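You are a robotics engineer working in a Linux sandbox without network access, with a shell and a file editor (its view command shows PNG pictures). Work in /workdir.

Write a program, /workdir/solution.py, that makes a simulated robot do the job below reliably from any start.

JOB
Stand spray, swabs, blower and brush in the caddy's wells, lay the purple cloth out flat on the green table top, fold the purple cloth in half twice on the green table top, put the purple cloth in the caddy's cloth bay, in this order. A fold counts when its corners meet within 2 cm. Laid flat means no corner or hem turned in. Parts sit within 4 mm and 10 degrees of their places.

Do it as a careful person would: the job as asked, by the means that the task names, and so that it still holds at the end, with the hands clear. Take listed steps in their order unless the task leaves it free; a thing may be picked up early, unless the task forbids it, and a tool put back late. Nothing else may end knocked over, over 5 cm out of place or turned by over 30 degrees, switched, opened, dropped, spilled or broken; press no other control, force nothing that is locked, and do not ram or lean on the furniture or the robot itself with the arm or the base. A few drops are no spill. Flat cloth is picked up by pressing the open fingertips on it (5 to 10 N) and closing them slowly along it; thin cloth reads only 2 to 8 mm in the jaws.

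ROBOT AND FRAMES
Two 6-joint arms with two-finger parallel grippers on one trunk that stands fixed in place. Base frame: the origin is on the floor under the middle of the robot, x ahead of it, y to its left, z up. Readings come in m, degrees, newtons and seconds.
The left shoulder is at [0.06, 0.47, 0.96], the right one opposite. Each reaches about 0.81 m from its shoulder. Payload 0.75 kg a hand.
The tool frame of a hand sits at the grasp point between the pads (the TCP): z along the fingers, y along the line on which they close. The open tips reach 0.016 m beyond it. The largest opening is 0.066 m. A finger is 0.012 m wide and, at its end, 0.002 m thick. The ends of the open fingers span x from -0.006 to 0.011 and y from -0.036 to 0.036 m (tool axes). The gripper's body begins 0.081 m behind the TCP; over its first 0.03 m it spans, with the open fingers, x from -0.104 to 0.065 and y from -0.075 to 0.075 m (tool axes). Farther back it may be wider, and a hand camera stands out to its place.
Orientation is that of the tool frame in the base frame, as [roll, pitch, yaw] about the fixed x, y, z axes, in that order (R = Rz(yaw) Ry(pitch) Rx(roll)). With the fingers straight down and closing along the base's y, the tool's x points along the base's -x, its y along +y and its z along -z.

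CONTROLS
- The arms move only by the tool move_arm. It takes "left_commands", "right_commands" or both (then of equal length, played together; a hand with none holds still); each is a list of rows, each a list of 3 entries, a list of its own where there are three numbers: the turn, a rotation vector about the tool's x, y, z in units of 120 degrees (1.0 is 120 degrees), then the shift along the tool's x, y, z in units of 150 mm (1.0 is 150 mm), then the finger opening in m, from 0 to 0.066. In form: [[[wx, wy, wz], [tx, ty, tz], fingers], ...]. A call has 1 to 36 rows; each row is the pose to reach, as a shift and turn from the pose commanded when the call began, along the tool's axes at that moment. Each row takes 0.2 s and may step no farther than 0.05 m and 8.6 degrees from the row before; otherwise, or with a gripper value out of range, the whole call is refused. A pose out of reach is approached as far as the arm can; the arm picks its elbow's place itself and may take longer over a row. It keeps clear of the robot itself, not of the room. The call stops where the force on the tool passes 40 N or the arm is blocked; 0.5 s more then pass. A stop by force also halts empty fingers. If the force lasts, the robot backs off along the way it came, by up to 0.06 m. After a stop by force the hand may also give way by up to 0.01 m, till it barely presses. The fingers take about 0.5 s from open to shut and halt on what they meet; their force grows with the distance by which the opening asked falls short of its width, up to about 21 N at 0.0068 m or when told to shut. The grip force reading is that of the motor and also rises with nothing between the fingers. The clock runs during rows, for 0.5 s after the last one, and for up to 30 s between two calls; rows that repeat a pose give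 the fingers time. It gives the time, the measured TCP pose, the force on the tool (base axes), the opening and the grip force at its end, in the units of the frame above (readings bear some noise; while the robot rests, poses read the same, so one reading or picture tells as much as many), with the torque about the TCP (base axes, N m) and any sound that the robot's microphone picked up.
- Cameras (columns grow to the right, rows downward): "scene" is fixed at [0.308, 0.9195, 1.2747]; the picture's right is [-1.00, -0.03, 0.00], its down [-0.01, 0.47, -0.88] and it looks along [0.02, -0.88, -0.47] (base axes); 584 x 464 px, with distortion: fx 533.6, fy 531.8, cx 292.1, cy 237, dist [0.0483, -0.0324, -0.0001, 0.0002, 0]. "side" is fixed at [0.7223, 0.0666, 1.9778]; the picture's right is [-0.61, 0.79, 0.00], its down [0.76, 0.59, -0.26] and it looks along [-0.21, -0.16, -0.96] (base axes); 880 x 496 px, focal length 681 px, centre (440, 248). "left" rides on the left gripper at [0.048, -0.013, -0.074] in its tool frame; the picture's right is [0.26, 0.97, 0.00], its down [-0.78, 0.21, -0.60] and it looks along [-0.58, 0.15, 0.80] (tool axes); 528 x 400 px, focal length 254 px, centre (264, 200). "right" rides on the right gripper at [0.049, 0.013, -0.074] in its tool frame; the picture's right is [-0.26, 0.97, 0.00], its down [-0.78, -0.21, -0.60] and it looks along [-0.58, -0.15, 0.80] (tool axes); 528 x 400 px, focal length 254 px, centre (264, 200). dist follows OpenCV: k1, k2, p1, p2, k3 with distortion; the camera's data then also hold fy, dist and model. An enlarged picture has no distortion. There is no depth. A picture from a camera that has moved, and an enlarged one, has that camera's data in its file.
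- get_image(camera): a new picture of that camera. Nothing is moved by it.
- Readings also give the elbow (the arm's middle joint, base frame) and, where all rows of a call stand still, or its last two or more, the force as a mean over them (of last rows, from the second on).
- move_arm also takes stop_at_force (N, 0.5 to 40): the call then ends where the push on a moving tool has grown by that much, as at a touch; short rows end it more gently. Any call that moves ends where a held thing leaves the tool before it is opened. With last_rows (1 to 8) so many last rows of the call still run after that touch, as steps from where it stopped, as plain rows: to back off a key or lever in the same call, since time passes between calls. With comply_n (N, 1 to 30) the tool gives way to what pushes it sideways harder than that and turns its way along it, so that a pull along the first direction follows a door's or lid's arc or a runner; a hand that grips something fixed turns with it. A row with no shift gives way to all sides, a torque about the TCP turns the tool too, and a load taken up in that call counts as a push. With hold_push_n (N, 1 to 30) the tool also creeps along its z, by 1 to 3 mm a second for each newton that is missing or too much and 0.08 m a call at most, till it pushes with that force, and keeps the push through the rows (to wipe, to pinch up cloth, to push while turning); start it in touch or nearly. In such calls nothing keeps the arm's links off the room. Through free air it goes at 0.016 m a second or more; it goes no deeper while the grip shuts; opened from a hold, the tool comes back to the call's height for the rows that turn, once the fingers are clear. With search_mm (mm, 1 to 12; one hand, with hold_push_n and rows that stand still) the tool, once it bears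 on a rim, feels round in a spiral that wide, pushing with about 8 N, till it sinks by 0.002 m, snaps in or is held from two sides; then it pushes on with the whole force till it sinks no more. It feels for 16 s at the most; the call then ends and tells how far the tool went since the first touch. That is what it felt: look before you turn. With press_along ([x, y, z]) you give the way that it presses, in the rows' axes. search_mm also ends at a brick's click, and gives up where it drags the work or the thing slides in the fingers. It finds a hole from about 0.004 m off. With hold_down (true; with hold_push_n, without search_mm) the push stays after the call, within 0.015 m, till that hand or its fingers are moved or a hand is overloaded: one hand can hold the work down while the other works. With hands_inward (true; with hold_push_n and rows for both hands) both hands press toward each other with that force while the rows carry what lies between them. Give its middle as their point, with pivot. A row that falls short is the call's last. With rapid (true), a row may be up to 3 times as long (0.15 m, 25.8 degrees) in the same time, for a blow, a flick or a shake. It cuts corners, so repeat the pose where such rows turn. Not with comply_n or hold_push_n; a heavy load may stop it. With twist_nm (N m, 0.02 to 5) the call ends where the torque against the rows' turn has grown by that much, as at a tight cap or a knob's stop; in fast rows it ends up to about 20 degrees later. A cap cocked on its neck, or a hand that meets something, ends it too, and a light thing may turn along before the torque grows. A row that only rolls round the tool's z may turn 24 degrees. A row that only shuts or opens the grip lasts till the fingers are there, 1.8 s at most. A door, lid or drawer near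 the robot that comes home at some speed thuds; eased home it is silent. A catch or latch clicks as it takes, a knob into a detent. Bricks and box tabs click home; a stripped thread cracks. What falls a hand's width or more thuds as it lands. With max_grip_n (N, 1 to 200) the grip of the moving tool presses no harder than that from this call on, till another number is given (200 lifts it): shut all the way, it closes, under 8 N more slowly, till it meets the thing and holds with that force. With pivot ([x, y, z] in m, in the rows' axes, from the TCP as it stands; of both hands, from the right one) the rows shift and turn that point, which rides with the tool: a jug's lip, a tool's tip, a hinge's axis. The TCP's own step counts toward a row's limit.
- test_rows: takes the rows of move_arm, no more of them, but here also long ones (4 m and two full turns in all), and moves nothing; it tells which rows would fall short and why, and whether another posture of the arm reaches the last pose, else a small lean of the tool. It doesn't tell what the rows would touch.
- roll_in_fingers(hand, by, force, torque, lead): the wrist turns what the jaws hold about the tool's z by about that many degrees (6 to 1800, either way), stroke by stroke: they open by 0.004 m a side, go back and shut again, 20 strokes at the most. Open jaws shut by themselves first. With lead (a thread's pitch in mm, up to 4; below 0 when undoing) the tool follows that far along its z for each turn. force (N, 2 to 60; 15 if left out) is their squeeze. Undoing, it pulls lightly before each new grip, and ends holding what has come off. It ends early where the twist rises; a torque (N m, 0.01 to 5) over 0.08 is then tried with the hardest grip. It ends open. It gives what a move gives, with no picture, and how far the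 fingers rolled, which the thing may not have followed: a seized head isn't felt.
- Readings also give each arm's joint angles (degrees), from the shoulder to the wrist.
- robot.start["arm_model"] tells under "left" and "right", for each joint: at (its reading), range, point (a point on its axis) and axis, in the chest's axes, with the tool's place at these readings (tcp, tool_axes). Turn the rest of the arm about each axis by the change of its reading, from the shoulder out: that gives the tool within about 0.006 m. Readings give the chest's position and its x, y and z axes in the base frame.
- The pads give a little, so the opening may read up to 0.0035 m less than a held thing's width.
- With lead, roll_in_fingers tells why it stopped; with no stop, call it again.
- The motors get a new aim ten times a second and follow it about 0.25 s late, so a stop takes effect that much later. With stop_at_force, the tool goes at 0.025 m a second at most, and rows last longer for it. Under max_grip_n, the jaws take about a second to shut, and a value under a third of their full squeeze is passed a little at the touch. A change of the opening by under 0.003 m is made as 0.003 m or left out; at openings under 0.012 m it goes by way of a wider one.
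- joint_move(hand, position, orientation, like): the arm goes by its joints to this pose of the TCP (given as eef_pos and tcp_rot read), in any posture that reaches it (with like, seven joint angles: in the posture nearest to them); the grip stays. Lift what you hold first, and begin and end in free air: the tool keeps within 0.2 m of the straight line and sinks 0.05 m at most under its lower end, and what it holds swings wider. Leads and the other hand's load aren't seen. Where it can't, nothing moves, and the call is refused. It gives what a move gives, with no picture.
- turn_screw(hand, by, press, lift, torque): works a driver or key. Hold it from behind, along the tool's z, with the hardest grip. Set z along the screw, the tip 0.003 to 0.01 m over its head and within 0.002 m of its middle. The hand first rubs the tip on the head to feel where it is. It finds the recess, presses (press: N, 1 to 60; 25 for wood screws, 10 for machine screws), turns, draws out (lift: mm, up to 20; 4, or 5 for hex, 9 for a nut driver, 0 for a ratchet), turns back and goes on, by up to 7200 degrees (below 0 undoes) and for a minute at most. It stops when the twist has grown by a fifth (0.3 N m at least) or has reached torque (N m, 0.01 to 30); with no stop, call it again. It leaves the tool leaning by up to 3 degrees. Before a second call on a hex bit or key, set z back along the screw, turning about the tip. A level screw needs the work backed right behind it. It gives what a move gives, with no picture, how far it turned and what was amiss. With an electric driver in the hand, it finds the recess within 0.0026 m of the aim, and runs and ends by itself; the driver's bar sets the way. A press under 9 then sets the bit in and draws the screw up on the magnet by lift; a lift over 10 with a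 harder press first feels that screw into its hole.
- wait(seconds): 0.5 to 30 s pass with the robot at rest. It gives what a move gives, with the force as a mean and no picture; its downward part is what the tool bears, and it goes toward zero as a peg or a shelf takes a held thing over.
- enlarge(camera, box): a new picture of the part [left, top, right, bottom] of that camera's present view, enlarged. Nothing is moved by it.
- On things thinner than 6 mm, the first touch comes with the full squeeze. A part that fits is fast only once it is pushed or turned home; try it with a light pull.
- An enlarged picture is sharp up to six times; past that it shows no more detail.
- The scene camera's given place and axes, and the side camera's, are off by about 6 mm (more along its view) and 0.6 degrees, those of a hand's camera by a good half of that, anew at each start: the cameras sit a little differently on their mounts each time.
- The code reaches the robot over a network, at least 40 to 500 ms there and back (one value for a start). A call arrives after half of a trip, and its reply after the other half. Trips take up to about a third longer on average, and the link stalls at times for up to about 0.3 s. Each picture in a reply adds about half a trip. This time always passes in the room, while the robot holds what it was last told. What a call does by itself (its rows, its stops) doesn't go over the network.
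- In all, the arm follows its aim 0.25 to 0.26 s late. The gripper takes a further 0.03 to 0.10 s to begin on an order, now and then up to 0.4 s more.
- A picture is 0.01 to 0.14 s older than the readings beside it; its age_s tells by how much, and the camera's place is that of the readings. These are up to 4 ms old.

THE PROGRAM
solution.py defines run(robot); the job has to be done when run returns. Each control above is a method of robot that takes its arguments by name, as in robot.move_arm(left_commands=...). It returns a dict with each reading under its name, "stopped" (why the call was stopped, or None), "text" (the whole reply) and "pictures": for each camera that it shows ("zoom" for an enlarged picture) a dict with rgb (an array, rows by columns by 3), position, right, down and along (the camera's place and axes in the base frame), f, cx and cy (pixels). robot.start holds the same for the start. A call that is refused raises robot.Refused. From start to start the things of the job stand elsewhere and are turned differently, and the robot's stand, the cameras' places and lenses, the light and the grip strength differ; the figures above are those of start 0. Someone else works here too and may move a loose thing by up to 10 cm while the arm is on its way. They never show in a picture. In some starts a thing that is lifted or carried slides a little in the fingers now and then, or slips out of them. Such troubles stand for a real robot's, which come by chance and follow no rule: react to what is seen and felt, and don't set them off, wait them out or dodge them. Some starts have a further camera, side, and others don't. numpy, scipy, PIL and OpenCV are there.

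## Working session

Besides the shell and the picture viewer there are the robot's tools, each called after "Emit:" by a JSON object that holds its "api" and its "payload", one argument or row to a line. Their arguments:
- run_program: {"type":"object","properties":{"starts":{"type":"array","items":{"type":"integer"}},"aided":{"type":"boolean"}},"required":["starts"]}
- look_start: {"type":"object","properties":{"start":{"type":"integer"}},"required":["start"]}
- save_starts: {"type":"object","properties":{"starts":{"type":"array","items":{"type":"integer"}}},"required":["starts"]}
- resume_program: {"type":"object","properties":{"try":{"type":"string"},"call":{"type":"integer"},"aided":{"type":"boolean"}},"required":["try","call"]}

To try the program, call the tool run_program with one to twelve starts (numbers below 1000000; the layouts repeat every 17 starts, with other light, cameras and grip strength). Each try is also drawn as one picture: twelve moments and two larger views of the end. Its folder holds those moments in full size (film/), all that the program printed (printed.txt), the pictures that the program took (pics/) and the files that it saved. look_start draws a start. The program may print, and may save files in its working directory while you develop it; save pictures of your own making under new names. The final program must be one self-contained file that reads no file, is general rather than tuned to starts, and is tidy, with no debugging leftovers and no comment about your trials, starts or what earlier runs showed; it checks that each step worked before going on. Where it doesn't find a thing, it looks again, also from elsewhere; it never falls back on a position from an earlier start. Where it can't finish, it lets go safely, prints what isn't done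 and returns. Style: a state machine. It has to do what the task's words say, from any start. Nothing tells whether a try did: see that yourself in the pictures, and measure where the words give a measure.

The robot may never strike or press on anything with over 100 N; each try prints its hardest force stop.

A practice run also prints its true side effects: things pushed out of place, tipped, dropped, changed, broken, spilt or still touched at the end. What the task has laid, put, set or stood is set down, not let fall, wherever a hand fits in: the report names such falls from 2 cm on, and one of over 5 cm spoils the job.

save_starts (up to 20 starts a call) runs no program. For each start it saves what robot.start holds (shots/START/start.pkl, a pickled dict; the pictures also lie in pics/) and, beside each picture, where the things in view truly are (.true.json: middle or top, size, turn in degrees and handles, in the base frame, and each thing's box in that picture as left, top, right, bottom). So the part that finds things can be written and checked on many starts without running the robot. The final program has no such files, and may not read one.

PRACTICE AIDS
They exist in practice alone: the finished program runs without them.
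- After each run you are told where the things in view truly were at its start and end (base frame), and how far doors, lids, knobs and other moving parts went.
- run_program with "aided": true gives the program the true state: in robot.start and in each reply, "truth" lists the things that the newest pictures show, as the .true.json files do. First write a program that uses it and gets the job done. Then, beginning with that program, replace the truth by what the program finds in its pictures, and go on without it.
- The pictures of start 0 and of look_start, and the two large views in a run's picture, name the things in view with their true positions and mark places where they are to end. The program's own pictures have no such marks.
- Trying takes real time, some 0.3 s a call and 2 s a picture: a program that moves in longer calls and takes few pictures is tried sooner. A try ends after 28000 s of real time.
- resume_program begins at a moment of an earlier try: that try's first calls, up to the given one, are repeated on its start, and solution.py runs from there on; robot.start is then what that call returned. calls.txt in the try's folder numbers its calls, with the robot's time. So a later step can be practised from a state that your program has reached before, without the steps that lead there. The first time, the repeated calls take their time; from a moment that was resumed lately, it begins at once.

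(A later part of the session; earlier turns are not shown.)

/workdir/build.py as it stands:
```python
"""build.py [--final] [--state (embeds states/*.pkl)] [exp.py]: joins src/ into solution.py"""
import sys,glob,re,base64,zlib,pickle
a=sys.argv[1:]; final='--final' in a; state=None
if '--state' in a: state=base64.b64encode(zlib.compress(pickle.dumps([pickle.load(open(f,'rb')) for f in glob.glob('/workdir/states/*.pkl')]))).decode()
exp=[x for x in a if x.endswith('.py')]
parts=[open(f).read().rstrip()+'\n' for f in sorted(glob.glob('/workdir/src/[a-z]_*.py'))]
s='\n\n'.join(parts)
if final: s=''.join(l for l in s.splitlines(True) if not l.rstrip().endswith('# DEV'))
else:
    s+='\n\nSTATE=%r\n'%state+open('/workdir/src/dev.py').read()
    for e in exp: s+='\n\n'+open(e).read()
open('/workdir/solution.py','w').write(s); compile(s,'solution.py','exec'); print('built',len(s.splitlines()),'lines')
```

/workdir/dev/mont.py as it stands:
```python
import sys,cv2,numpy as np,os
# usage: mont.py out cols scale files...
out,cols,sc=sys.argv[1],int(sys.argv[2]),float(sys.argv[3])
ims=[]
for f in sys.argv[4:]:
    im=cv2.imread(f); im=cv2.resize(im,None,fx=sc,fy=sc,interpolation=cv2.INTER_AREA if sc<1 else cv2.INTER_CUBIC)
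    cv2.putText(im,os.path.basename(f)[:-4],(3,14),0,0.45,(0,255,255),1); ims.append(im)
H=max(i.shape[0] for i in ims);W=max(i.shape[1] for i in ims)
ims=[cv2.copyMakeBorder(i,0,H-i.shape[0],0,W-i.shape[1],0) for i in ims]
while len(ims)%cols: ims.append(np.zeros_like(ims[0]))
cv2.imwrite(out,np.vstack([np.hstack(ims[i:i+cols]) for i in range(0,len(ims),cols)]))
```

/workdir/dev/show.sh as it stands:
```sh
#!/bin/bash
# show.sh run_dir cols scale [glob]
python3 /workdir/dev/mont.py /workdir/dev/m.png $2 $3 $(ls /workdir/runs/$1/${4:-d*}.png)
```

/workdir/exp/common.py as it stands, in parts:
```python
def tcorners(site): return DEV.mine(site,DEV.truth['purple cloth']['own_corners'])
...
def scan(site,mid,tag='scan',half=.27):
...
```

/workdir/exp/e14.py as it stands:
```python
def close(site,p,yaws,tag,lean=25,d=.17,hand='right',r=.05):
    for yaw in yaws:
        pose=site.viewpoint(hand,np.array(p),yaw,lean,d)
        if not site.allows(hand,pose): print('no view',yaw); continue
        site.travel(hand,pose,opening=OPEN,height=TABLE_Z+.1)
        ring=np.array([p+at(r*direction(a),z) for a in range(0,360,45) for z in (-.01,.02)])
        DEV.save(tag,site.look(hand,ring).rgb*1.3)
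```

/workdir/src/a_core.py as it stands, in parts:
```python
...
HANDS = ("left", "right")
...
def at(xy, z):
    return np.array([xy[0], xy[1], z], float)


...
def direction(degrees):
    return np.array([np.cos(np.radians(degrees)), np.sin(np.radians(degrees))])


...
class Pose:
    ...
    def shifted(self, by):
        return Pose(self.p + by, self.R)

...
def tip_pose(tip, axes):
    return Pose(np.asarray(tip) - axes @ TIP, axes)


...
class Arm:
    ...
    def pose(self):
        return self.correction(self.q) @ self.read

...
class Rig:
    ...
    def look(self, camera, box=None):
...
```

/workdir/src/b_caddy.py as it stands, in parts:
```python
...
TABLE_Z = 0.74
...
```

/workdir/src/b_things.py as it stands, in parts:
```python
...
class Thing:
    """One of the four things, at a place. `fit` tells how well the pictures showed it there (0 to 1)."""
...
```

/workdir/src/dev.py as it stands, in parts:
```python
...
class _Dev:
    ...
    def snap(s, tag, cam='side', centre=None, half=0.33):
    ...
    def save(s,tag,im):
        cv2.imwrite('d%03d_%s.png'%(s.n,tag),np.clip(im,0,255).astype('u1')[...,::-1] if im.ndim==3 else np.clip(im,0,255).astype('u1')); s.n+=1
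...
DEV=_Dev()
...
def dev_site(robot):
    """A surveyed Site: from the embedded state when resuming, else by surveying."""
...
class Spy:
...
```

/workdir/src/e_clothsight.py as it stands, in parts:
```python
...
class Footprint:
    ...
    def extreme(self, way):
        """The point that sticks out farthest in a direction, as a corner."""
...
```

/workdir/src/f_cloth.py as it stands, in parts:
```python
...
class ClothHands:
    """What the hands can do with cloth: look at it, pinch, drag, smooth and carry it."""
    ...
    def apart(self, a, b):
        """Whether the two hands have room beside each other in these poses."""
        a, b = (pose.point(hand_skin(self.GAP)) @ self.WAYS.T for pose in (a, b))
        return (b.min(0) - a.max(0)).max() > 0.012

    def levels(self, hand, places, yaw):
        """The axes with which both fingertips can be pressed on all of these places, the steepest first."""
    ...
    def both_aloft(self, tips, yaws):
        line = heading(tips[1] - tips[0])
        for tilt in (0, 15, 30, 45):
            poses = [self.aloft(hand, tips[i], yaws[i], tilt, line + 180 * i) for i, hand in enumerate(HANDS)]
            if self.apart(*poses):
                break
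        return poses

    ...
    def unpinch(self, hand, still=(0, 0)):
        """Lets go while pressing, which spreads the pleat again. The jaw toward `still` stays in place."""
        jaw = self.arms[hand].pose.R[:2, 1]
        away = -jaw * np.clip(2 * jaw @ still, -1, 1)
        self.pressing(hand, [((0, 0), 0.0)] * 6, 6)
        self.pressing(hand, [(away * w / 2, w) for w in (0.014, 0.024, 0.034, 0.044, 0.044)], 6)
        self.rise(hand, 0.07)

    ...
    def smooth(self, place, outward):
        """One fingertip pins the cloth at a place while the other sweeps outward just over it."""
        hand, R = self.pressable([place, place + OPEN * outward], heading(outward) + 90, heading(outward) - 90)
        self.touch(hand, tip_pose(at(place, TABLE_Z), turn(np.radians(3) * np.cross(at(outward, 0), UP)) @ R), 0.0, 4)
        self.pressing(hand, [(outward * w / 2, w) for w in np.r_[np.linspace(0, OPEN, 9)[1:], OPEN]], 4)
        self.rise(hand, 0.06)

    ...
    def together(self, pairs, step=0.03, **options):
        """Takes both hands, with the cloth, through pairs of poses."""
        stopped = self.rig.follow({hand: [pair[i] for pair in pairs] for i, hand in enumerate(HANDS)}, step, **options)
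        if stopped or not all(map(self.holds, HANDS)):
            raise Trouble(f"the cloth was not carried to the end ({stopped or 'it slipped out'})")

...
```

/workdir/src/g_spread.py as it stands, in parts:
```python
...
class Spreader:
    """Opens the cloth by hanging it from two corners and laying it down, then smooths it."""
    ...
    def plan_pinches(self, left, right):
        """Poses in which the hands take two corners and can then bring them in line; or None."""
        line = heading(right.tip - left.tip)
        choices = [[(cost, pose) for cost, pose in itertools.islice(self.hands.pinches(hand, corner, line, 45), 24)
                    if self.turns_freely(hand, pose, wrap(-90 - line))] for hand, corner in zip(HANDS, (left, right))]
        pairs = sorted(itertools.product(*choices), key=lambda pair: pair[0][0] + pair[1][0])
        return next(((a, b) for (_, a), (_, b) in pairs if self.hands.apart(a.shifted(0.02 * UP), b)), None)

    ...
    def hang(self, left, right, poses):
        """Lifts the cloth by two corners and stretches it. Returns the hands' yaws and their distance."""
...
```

View /workdir/dev/m.png

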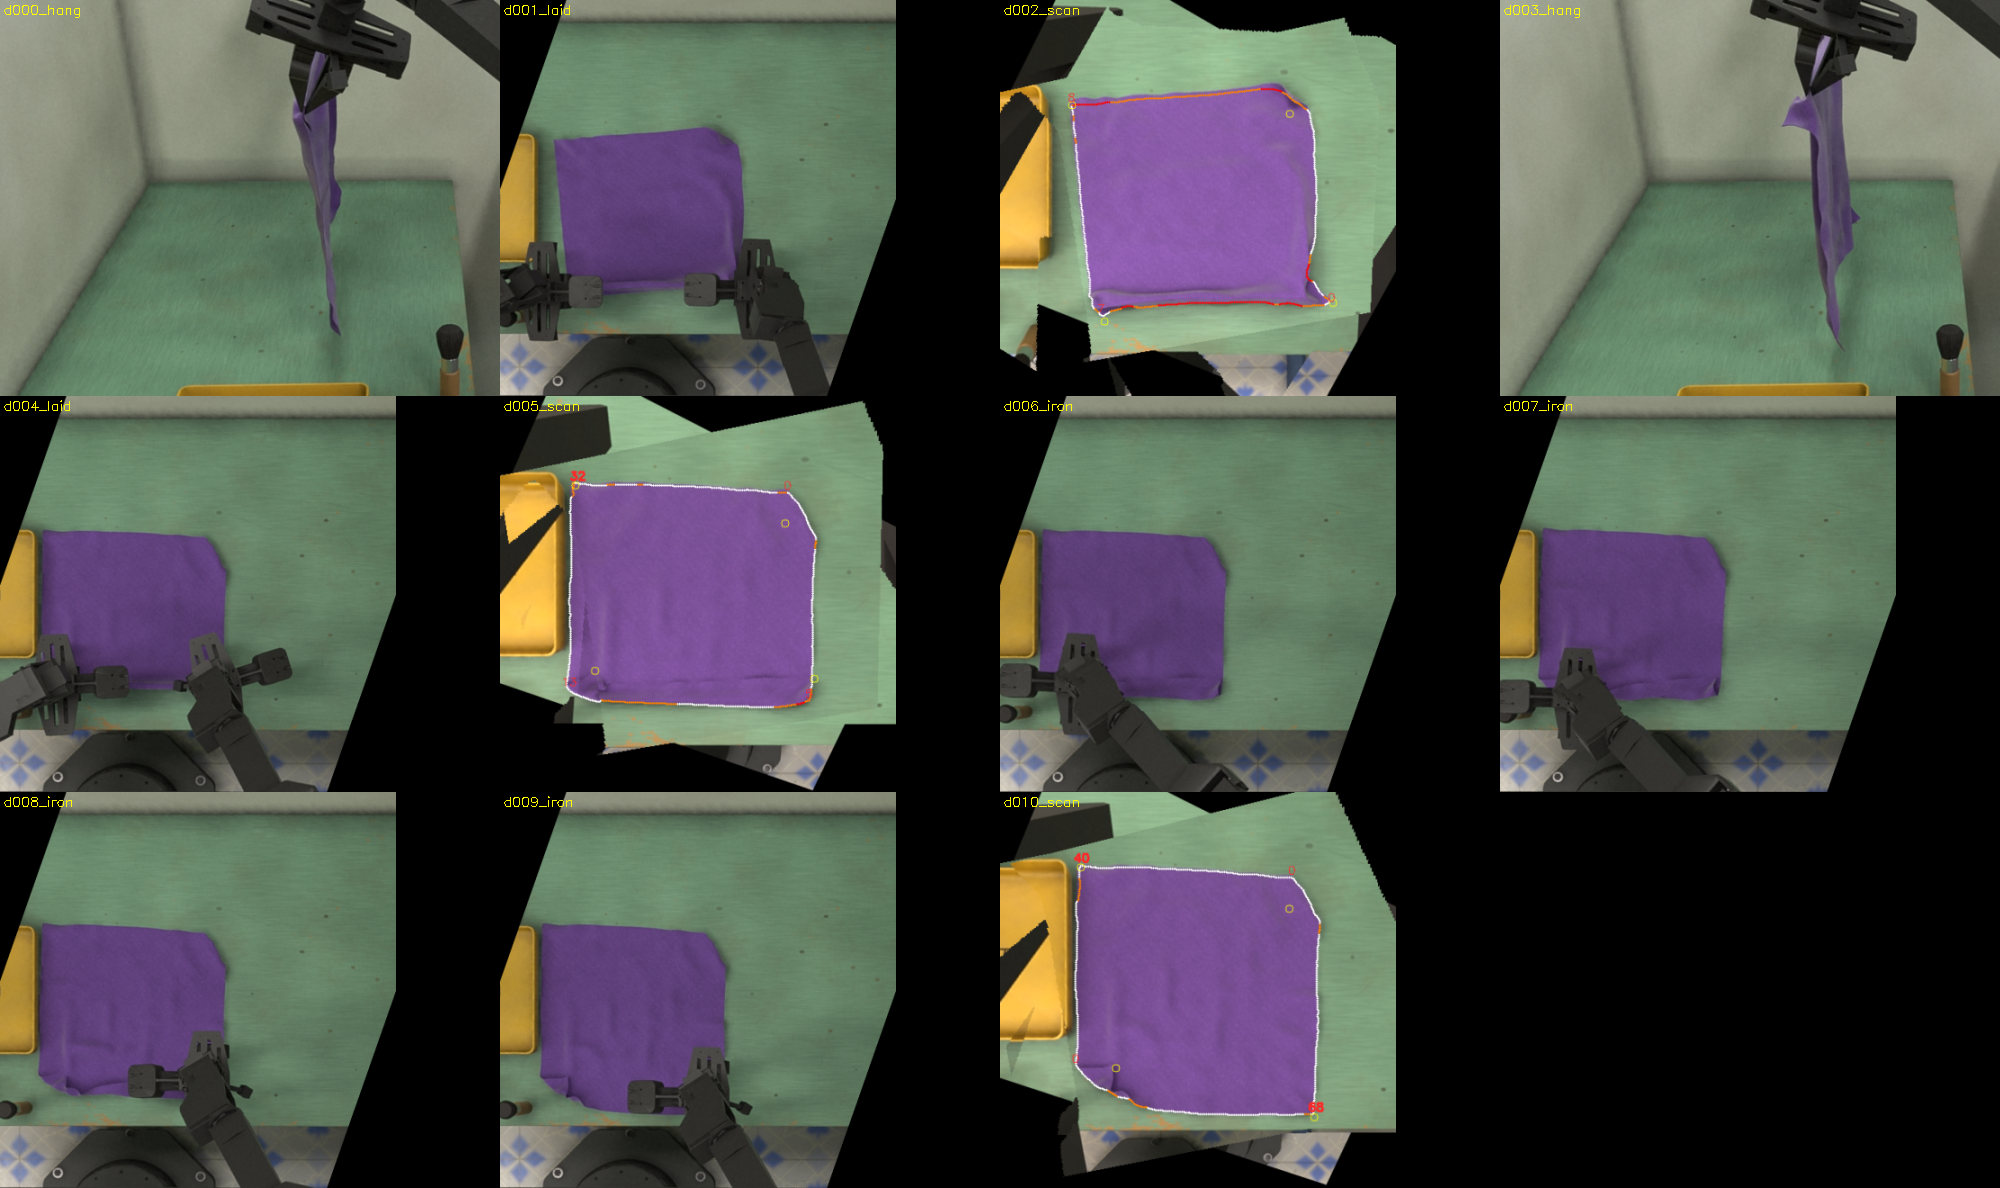

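```bash
cd /workdir
cat > src/h_fold.py <<'E'
# ------------------------------------------------------------------ folding the cloth

class Folder:
    """Folds the cloth: hangs it up, lays its lower half away from the robot and its upper half back on top."""

    FLAP = 0.045    # from the inner jaw to the hem

    def __init__(self, spreader):
        self.spreader, self.hands, self.site, self.arms = spreader, spreader.hands, spreader.site, spreader.arms

    def fold(self, left, right, poses):
        hands = self.hands
        yaws, span = self.spreader.hang(left, right, poses)
        hem = self.spreader.home + (0.03, -0.02)

        def tips(x, height):
            return [at(hem + (x, -aside), TABLE_Z + height) for aside in (0, span)]

        hands.together([hands.both_aloft(tips(0.0, 0.31), yaws)], rest=5)
        DEV.snap("hang", "scene")  # DEV
        hands.together([hands.both_aloft(tips(x, height), yaws) for x, height in
                        ((-0.03, 0.29), (0.03, 0.235), (0.1, 0.17), (0.16, 0.115))], step=0.045)
        DEV.snap("half"); DEV.snap("half", "scene"); [DEV.save("half_" + h, self.site.look(h).rgb) for h in HANDS]  # DEV
        T = tcorners(self.site); T = T[np.argsort(T[:, 2])[:len(T) // 2]]; T = T[np.argsort(-T[:, 1])]  # DEV
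        marks = [T[0, :2] + (self.FLAP, -0.013), T[-1, :2] + (self.FLAP, 0.013)]  # DEV
        ends = [[tip_pose(at(mark, TABLE_Z + 0.014), R) for R in hands.levels(hand, [mark], yaw)]
                for hand, mark, yaw in zip(HANDS, marks, yaws)]
        end = next((pair for pair in itertools.product(*ends) if hands.apart(*pair)), None)
        hands.together([[pose.shifted([dx, 0, dz]) for pose in end] for dx, dz in ((0.065, 0.08), (0.025, 0.05), (0.005, 0.02), (0, 0))], step=0.02)
        DEV.snap("over")  # DEV
        for hand in HANDS:
            hands.unpinch(hand, (1, 0))
E
cat > exp/r.py <<'E'
def run(robot):
    robot=Spy(robot); site=dev_site(robot); H=ClothHands(site); S=Spreader(H); F=Folder(S)
    site.things['brush']=Thing('brush',np.array([.306,.041,.74])); H.middle=np.array([.45,-.14])
    out=direction(145)
    for k in range(3):
        DEV.snap('iron'); T=tcorners(site)[1]
        if T[0]<.325 and T[1]>-.005: break
        H.smooth(T[:2]-(.018 if k==0 else .04)*out,out)
    fp=H.scan(); A=fp.extreme(direction(135)); B=fp.extreme(direction(-135))
    F.fold(A,B,S.plan_pinches(A,B))
    fp=H.scan(); T=tcorners(site)
    for p in (T[T[:,1].argmax()],T[T[:,1].argmin()]): close(site,at(p,TABLE_Z),(0,),'c',d=.22,lean=0,r=.05)
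    print('END',DEV.calls)
E
python3 build.py --state exp/common.py exp/two.py exp/e14.py exp/r.py; tail -1 runs/033_start3/calls.txt
```

```text
built 2375 lines
244 424.3 s enlarge
```

Emit:
{"api": "resume_program", "payload": {
  "try": "033_start3",
  "call": 244,
  "aided": true
}}

```text
start 3: the program crashed; ended at 456 s after 17 calls; force stops 0; side effects: none; picture: runs/034_start3/film.png
truly, at the start (base frame, m): blue spray bottle middle [0.345, 0.308, 0.79], turned 56.0 degrees; white swab pot middle [0.314, 0.147, 0.777], turned -174.0 degrees; red dust blower middle [0.334, 0.236, 0.794], turned -68.0 degrees; dusting brush middle [0.306, 0.041, 0.793], turned -149.0 degrees; purple cloth middle [0.588, -0.215, 0.753], its own corners [[0.579, -0.1, 0.75], [0.541, -0.179, 0.741], [0.562, -0.341, 0.741], [0.681, -0.206, 0.741]], 24% lying open; green table top top [0.536, -0.108, 0.74], turned 90.0 degrees; caddy's cloth bay top [0.5, 0.126, 0.744], turned -90.0 degrees; yellow cleaning caddy middle [0.5, 0.19, 0.753], turned -90.0 degrees
truly, at the end (base frame, m): blue spray bottle middle [0.345, 0.308, 0.79], turned 56.0 degrees; white swab pot middle [0.314, 0.147, 0.777], turned -174.0 degrees; red dust blower middle [0.334, 0.236, 0.794], turned -68.0 degrees; dusting brush middle [0.306, 0.041, 0.793], turned -149.0 degrees; purple cloth middle [0.453, -0.137, 0.742], its own corners [[0.293, -0.284, 0.746], [0.32, 0.005, 0.764], [0.615, 0.014, 0.741], [0.562, -0.253, 0.741]], 94% lying open; green table top top [0.536, -0.108, 0.74], turned 90.0 degrees; caddy's cloth bay top [0.5, 0.126, 0.744], turned -90.0 degrees; yellow cleaning caddy middle [0.5, 0.19, 0.753], turned -90.0 degrees
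  snap 0 iron [[0.295, -0.285, 0.747], [0.358, -0.031, 0.751], [0.615, 0.014, 0.741], [0.562, -0.253, 0.741]] 0.93 0.759 {}
  snap 1 iron [[0.293, -0.284, 0.746], [0.319, 0.007, 0.762], [0.615, 0.014, 0.741], [0.562, -0.253, 0.741]] 0.94 0.762 {}
   scan d002 area 1.02  open 0.94 [[290, -281, 6], [318, 8, 24], [613, 16, 1], [559, -251, 1]]
Traceback (most recent call last):
  File "solution.py", line 2372, in run
    F.fold(A,B,S.plan_pinches(A,B))
    ~~~~~~^^^^^^^^^^^^^^^^^^^^^^^^^
  File "solution.py", line 1975, in fold
    yaws, span = self.spreader.hang(left, right, poses)
                 ~~~~~~~~~~~~~~~~~~^^^^^^^^^^^^^^^^^^^^
  File "solution.py", line 1907, in hang
    for hand, corner, pose in zip(HANDS, (left, right), poses):
                              ~~~^^^^^^^^^^^^^^^^^^^^^^^^^^^^^
TypeError: 'NoneType' object is not iterable
```

```bash
cd /workdir; dev/show.sh 034_start3 5 0.85
```

```text
(no output)
```

View /workdir/dev/m.png

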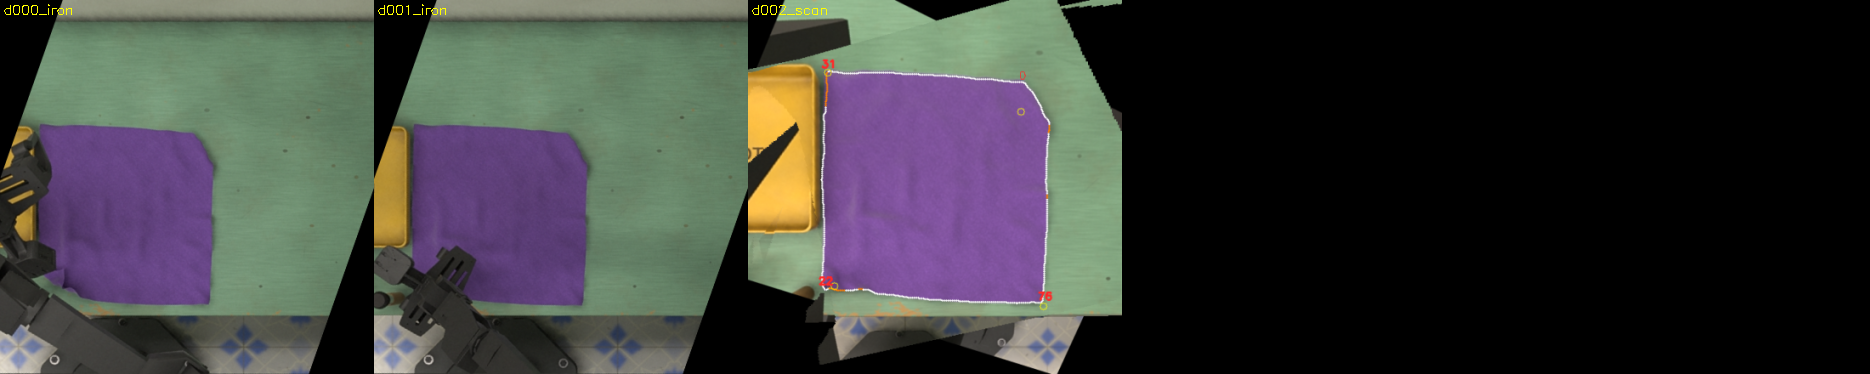

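```bash
cd /workdir && wc -l src/*.py exp/*.py && ls runs | tail -5
```

```text
   415 src/a_core.py
   218 src/b_caddy.py
   272 src/b_things.py
   184 src/c_survey.py
   359 src/d_stock.py
   117 src/dev.py
   146 src/e_clothsight.py
   216 src/f_cloth.py
   136 src/g_spread.py
    32 src/h_fold.py
   105 src/z_job.py
    57 exp/common.py
     5 exp/e1.py
     4 exp/e10.py
    15 exp/e11.py
    13 exp/e12.py
    10 exp/e13.py
     7 exp/e14.py
    14 exp/e2.py
    11 exp/e3.py
    17 exp/e4.py
     8 exp/e5.py
    12 exp/e5lib.py
     9 exp/e6.py
    16 exp/e7.py
    16 exp/e8.py
     9 exp/e9.py
    50 exp/i1.py
    18 exp/i2.py
     5 exp/i3.py
    21 exp/i4.py
    13 exp/r.py
    33 exp/s1.py
    23 exp/three.py
    69 exp/two.py
  2655 total
030_start3
031_start4
032_start3
033_start3
034_start3
```

```bash
cd /workdir && cat src/a_core.py
```

```text
import collections
import copy
import functools
import itertools

import cv2
import numpy as np
from scipy import ndimage
from scipy.optimize import least_squares, minimize
from scipy.spatial.transform import Rotation

UP = np.array([0.0, 0.0, 1.0])
FINGERS_DOWN = np.diag([-1.0, 1.0, -1.0])
OPEN = 0.066
TIP = np.array([0.003, 0.0, 0.016])     # midway between the fingertips, tool frame
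HANDS = ("left", "right")


class Trouble(Exception):
    """A step did not work."""


class GiveUp(Exception):
    """The job cannot be finished."""


# ------------------------------------------------------------------ geometry

def unit(v):
    v = np.asarray(v, float)
    return v / max(np.linalg.norm(v), 1e-12)


def norm(v):
    return float(np.linalg.norm(v))


def at(xy, z):
    return np.array([xy[0], xy[1], z], float)


def heading(v):
    return float(np.degrees(np.arctan2(v[1], v[0])))


def direction(degrees):
    return np.array([np.cos(np.radians(degrees)), np.sin(np.radians(degrees))])


def wrap(degrees, period=360.0):
    return (degrees + period / 2) % period - period / 2


def turn(rotvec):
    return cv2.Rodrigues(np.asarray(rotvec, float).reshape(3))[0]


def rotvec_of(matrix):
    return Rotation.from_matrix(matrix).as_rotvec()


def swing(a, b):
    """The least turn that takes direction a to direction b."""
    return turn(unit(np.cross(a, b)) * np.arccos(np.clip(unit(a) @ unit(b), -1, 1)))


def spin(degrees):
    return turn(UP * np.radians(degrees))


def hand_axes(yaw, lean=0.0, toward=None):
    """Fingers down, the camera facing `yaw`; then the fingers lean by `lean` toward a heading."""
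    way = direction(yaw if toward is None else toward)
    return turn(np.radians(lean) * np.array([way[1], -way[0], 0.0])) @ spin(yaw) @ FINGERS_DOWN


def lean_and_yaw(axes):
    """Splits a hand's orientation into its lean (a level rotation vector) and its yaw."""
    lean = unit(np.cross(-UP, axes[:, 2])) * np.arccos(np.clip(-axes[2, 2], -1, 1))
    return lean, heading((turn(-lean) @ axes @ FINGERS_DOWN)[:, 0])


class Pose:
    def __init__(self, p, R):
        self.p, self.R = np.array(p, float), np.array(R, float)

    def __matmul__(self, other):
        return Pose(self.p + self.R @ other.p, self.R @ other.R)

    def inverse(self):
        return Pose(-self.R.T @ self.p, self.R.T)

    def point(self, local):
        return self.p + np.asarray(local) @ self.R.T

    def local(self, point):
        return (np.asarray(point) - self.p) @ self.R

    def shifted(self, by):
        return Pose(self.p + by, self.R)

    @property
    def tip(self):
        return self.point(TIP)


def tip_pose(tip, axes):
    return Pose(np.asarray(tip) - axes @ TIP, axes)


class View:
    """A picture with the pose of the camera that took it."""

    def __init__(self, picture):
        self.rgb = np.asarray(picture["rgb"])
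        u, _, v = np.linalg.svd(np.array([picture[k] for k in ("right", "down", "along")], float).T)
        self.pose = Pose(picture["position"], u @ v)
        self.f = float(picture["f"])
        self.centre = np.array([picture["cx"], picture["cy"]]) - 0.5
        self.hidden = np.zeros(self.rgb.shape[:2], bool)
        self.paints = None

    def placed(self, pose):
        other = copy.copy(self)
        other.pose = pose
        return other

    def nudged(self, x):
        return self.placed(Pose(self.pose.p + x[:3], turn(x[3:6]) @ self.pose.R))

    def project(self, points):
        d = self.pose.local(points)
        return self.centre + self.f * d[..., :2] / np.maximum(d[..., 2:], 1e-3)

    def rays(self, pixels):
        d = (np.asarray(pixels, float) - self.centre) / self.f
        return np.concatenate([d, np.ones(d.shape[:-1] + (1,))], -1) @ self.pose.R.T

    def on_plane(self, pixels, z):
        d = self.rays(pixels)
        return self.pose.p + d * (z - self.pose.p[2]) / np.minimum(d[..., 2:], -1e-3)

    def sample(self, image, points, outside=0.0):
        q = np.clip(self.project(points), -1e4, 1e4).astype(np.float32)
        return cv2.remap(np.asarray(image, np.float32), q[..., 0], q[..., 1], cv2.INTER_LINEAR,
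                         borderValue=outside)


def shares(rgb, blur=0.8):
    """The red, green and blue share of every pixel, and its brightness."""
    f = cv2.GaussianBlur(rgb.astype(np.float32), (0, 0), blur)
    total = f.sum(2) + 9
    return (f[..., 0] + 3) / total, (f[..., 1] + 3) / total, (f[..., 2] + 3) / total, f.max(2)


def is_green(rgb):
    r, g, b, _ = shares(rgb)
    return (g - r > 0.035) & (g - b > 0.015)


def is_yellow(rgb):
    r, g, b, _ = shares(rgb)
    return (r - b > 0.16) & (g > 0.6 * r) & (r > g) & (g - b > 0.1)


class Probes:
    """Short lines in a picture, across the points of a model's outline."""

    def __init__(self, view, points, tangents, inward, reach):
        self.q = view.project(points)
        self.t = view.project(points + 1e-4 * tangents) - self.q
        self.t /= np.maximum(np.linalg.norm(self.t, axis=1, keepdims=True), 1e-9)
        n = np.c_[-self.t[:, 1], self.t[:, 0]]
        self.normals = n * np.sign(((view.project(points + 1e-4 * inward) - self.q) * n).sum(1))[:, None]
        self.s = np.arange(-reach - 2, reach + 2.01, 0.5)
        self.free = self.read(np.float32(view.hidden), 0, 1).max(1) == 0

    def read(self, image, aside=0, outside=0, way=cv2.INTER_LINEAR):
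        where = (self.q + aside * self.t)[:, None] + self.s[:, None] * self.normals[:, None]
        where = np.clip(where, -1e4, 1e4).astype(np.float32)
        return cv2.remap(image, where[..., 0], where[..., 1], way, borderValue=outside)

    def slope(self, image):
        """How the image rises inward along each line, per pixel."""
        profile = sum(self.read(image, aside) for aside in (-1, 0, 1)) / 3
        return 2 * ndimage.gaussian_filter1d(profile, 1.4, axis=1, order=1)

    def edges(self, strength, least, weight=1.0):
        """Which lines have a peak of strength, and the pixels of these peaks."""
        k, i = np.arange(len(self.q)), np.clip(3 + (strength * weight)[:, 3:-3].argmax(1), 4, len(self.s) - 5)
        a, b, c = strength[k, i - 1], strength[k, i], strength[k, i + 1]
        offset = self.s[i] + 0.5 * np.clip(0.5 * (a - c) / np.minimum(a - 2 * b + c, -1e-6), -1, 1)
        return self.free & (b > least) & (b >= a) & (b >= c), self.q + offset[:, None] * self.normals


# ------------------------------------------------------------------ the arms

class Arm:
    """Kinematics of one arm, with the errors of its joints and of its camera's mount."""

    LENGTH, HAND = 0.601, 0.2
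    # one sigma of: six joint offsets, the give of four joints under weight, camera shift and turn
    SPREAD = np.r_[[0.025] * 6, 0.003, 0.005, 0.012, 0.012, [0.004] * 3, [0.006] * 3]

    def __init__(self, name, start):
        model = start["arm_model"][name]
        self.name = name
        self.moving = [i for i, (low, high) in enumerate(model["range"]) if high > low]
        chest = Pose(start["chest position"], np.eye(3))
        self.axes = np.array([unit(model["axis"][i]) for i in self.moving])
        self.points = chest.point([model["point"][i] for i in self.moving])
        self.rest = np.radians(model["at"])[self.moving]
        self.limits = np.radians(model["range"])[self.moving]
        u, _, v = np.linalg.svd(np.array(model["tool_axes"]).T)
        self.tool = Pose(chest.point(model["tcp"]), u @ v)
        self.shoulder = self.points[1]
        self.errors = np.zeros(len(self.SPREAD))
        self.note(start)
        self.aim = self.read
        self.opening = OPEN
        self.mount = self.read.inverse() @ View(start["pictures"][name]).pose

    def note(self, reply):
        self.q = np.radians(reply[self.name + "_joint angles"])[self.moving]
        self.read = Pose(reply[self.name + "_eef_pos"],
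                         Rotation.from_euler("xyz", reply[self.name + "_tcp_rot"], degrees=True).as_matrix())
        self.width = reply[self.name + "_gripper_width"]
        self.squeeze = reply[self.name + "_finger_force"]
        self.force = np.array(reply[self.name + "_ft_force"])

    def chain(self, q):
        """The joints' axes and points and the tool's pose at these angles."""
        R, t, axes, points = np.eye(3), np.zeros(3), [], []
        for axis, point, angle in zip(self.axes, self.points, q - self.rest):
            axes.append(R @ axis)
            points.append(R @ point + t)
            step = turn(axis * angle)
            t, R = t + R @ (point - step @ point), R @ step
        return np.array(axes), np.array(points), Pose(t, R) @ self.tool

    def weight_torques(self, q):
        axes, points, tool = self.chain(q)
        masses = [(0.8, (points[1] + points[2]) / 2, 1), (0.7, (points[2] + points[4]) / 2, 2),
                  (0.8, tool.point([0, 0, -0.12]), 4)]
        return np.array([sum(-9.81 * m * ((c[1] - p[1]) * a[0] - (c[0] - p[0]) * a[1])
                             for m, c, last in masses if j <= last)
                         for j, (a, p) in enumerate(zip(axes, points)) if 1 <= j <= 4])

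    def joint_errors(self, q, errors):
        return errors[:6] + np.r_[0, errors[6:10] * self.weight_torques(q), 0]

    def correction(self, q, errors=None):
        """The motion that takes the tool from where it is read to where it is."""
        errors = self.errors if errors is None else errors
        return self.chain(q + self.joint_errors(q, errors))[2] @ self.chain(q)[2].inverse()

    def camera(self, q, read_camera, errors=None):
        errors = self.errors if errors is None else errors
        return self.correction(q, errors) @ read_camera @ Pose(errors[10:13], turn(errors[13:16]))

    @property
    def pose(self):
        return self.correction(self.q) @ self.read

    def bearing(self, point):
        return heading(np.asarray(point)[:2] - self.shoulder[:2])

    def solve(self, pose, seed=None):
        """The joint readings at which the tool truly has this pose, or None."""
        if seed is None:
            q = self.rest.copy()
            q[0] += np.radians(wrap(self.bearing(pose.p) - self.bearing(self.tool.p))) * self.axes[0, 2]
            yaw = wrap(lean_and_yaw(pose.R)[1] - self.bearing(pose.p))
            q[5] = np.radians(yaw) * np.sign(self.axes[5, 2])
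        else:
            q = seed + self.joint_errors(seed, self.errors)
        for _ in range(40):
            axes, points, tool = self.chain(q)
            miss = np.r_[pose.p - tool.p, 0.2 * rotvec_of(pose.R @ tool.R.T)]
            if norm(miss) < 2e-5:
                return q - self.joint_errors(q, self.errors)
            jacobian = np.c_[np.cross(axes, tool.p - points), 0.2 * axes].T
            step = np.linalg.solve(jacobian.T @ jacobian + 2e-5 * np.eye(6), jacobian.T @ miss)
            q = q + step * min(1.0, 0.4 / norm(step))
        return None

    def reaches(self, pose, margin=3.0):
        if norm(pose.point([0, 0, -self.HAND]) - self.shoulder) > self.LENGTH:
            return False
        q = self.solve(pose)
        slack = np.radians(margin)
        return q is not None and bool(np.all((q > self.limits[:, 0] + slack) & (q < self.limits[:, 1] - slack)))

    def between(self, a, b, share):
        """The pose part of the way from a to b; the wrist never turns through its stops."""
        (lean_a, yaw_a), (lean_b, yaw_b) = lean_and_yaw(a.R), lean_and_yaw(b.R)
        yaw_a = self.bearing(a.p) + wrap(yaw_a - self.bearing(a.p))
        yaw_b = self.bearing(b.p) + wrap(yaw_b - self.bearing(b.p))
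        R = turn(lean_a + share * (lean_b - lean_a)) @ spin(yaw_a + share * (yaw_b - yaw_a)) @ FINGERS_DOWN
        return self.drawn_in(tip_pose(a.tip + share * (b.tip - a.tip), R))

    def drawn_in(self, pose):
        """The pose, or the nearest one at the same height that the arm is long enough for."""
        wrist = pose.point([0, 0, -self.HAND]) - self.shoulder
        spare = np.sqrt(max(self.LENGTH ** 2 - wrist[2] ** 2, 0.01)) - norm(wrist[:2])
        return pose.shifted(at(min(spare, 0) * unit(wrist[:2]), 0))

    def steps_needed(self, a, b, step, degrees):
        marks = [self.between(a, b, s).R for s in np.linspace(0, 1, 5)]
        angle = 4 * max(np.degrees(norm(rotvec_of(m.T @ n))) for m, n in zip(marks, marks[1:]))
        return int(np.ceil(max(norm(b.p - a.p) / step, angle / degrees, 1e-6)))


class Rig:
    """Moves the hands and takes pictures, in true coordinates."""

    def __init__(self, robot):
        self.robot, self.start = robot, robot.start
        self.arms = {name: Arm(name, robot.start) for name in HANDS}
        self.reply = robot.start

    def note(self, reply):
        self.reply = reply
        for arm in self.arms.values():
            arm.note(reply)
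        return reply

    def send(self, rows, **options):
        """One call. rows: for each hand a list of (pose as read, finger opening)."""
        commands = {}
        for name, line in rows.items():
            aim = self.arms[name].aim
            commands[name + "_commands"] = [
                [(np.degrees(rotvec_of(aim.R.T @ pose.R)) / 120).tolist(), (aim.local(pose.p) / 0.15).tolist(),
                 float(np.clip(opening, 0, OPEN))] for pose, opening in line]
        try:
            reply = self.note(self.robot.move_arm(**commands, **options))
        except self.robot.Refused as refusal:
            raise Trouble(f"a move was refused ({refusal})")
        for name, line in rows.items():
            arm = self.arms[name]
            arm.aim, arm.opening = line[-1]
            if reply["stopped"]:
                arm.aim = arm.read
        return reply

    def follow(self, paths, step=0.04, openings=None, rest=0, **options):
        """Takes the hands through their waypoints together. Returns why it stopped, if it did."""
        pace = 3 if options.get("rapid") else 1
        here = {name: self.aimed(name) for name in paths}
        seeds = {name: self.arms[name].q for name in paths}
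        marks = [{name: self.arms[name].aim for name in paths}]
        for leg in zip(*paths.values()):
            goals = dict(zip(paths, leg))
            count = max(self.arms[n].steps_needed(here[n], goals[n], step, 7.5 * pace) for n in paths)
            for i in range(1, count + 1):
                for name in paths:
                    arm = self.arms[name]
                    seeds[name] = arm.solve(arm.between(here[name], goals[name], i / count), seeds[name])
                    if seeds[name] is None:
                        raise Trouble(f"the {name} hand's way leads out of its reach")
                poses = {name: self.arms[name].chain(seeds[name])[2] for name in paths}
                marks += self.short_steps(marks[-1], poses, pace)
            here = goals
        marks = marks[1:] + marks[-1:] * rest
        for first in range(0, len(marks), 36):
            reply = self.send({name: [(mark[name], (openings or {}).get(name, self.arms[name].opening))
                                      for mark in marks[first:first + 36]] for name in paths}, **options)
            if reply["stopped"]:
                return reply["stopped"]
        return None

    @staticmethod
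    def short_steps(a, b, pace):
        """Rows from the poses a to the poses b, none longer than a row may be."""
        turns = {name: rotvec_of(b[name].R @ a[name].R.T) for name in a}
        count = 1 + int(max(max(norm(b[n].p - a[n].p) / 0.049, norm(turns[n]) / 0.148) for n in a) / pace)
        return [{name: Pose(a[name].p + share * (b[name].p - a[name].p), turn(share * turns[name]) @ a[name].R)
                 for name in a} for share in np.arange(1, count + 1) / count]

    def aimed(self, name):
        arm = self.arms[name]
        return arm.correction(arm.q) @ arm.aim

    def go(self, name, *poses, opening=None, **options):
        return self.follow({name: poses}, openings=None if opening is None else {name: opening}, **options)

    def settle(self, name, pose, within=0.002, tries=3):
        """Corrects the hand until it rests at the pose."""
        arm = self.arms[name]
        for _ in range(tries):
            if norm(arm.pose.tip - pose.tip) < within and norm(rotvec_of(arm.pose.R.T @ pose.R)) < 0.012:
                break
            arm.aim = arm.read
            self.go(name, pose)

    def set_fingers(self, openings, rows=1, **options):
        """Moves only the fingers, evenly over so many rows."""
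        lines = {}
        for name, opening in openings.items():
            arm = self.arms[name]
            lines[name] = [(arm.aim, w) for w in np.linspace(arm.opening, opening, rows + 1)[1:]]
        return self.send(lines, **options)

    def look(self, camera, box=None):
        if box is None:
            view = View(self.robot.get_image(camera=camera)["pictures"][camera])
        else:
            view = View(self.robot.enlarge(camera=camera, box=[int(v) for v in box])["pictures"]["zoom"])
        if camera in self.arms:
            arm = self.arms[camera]
            view.arm, view.q, view.read, view.width = arm, arm.q, view.pose, arm.width
            view.pose = arm.camera(arm.q, view.read)
            view.hand = view.pose @ (arm.mount @ Pose(arm.errors[10:13], turn(arm.errors[13:16]))).inverse()
        return view
```

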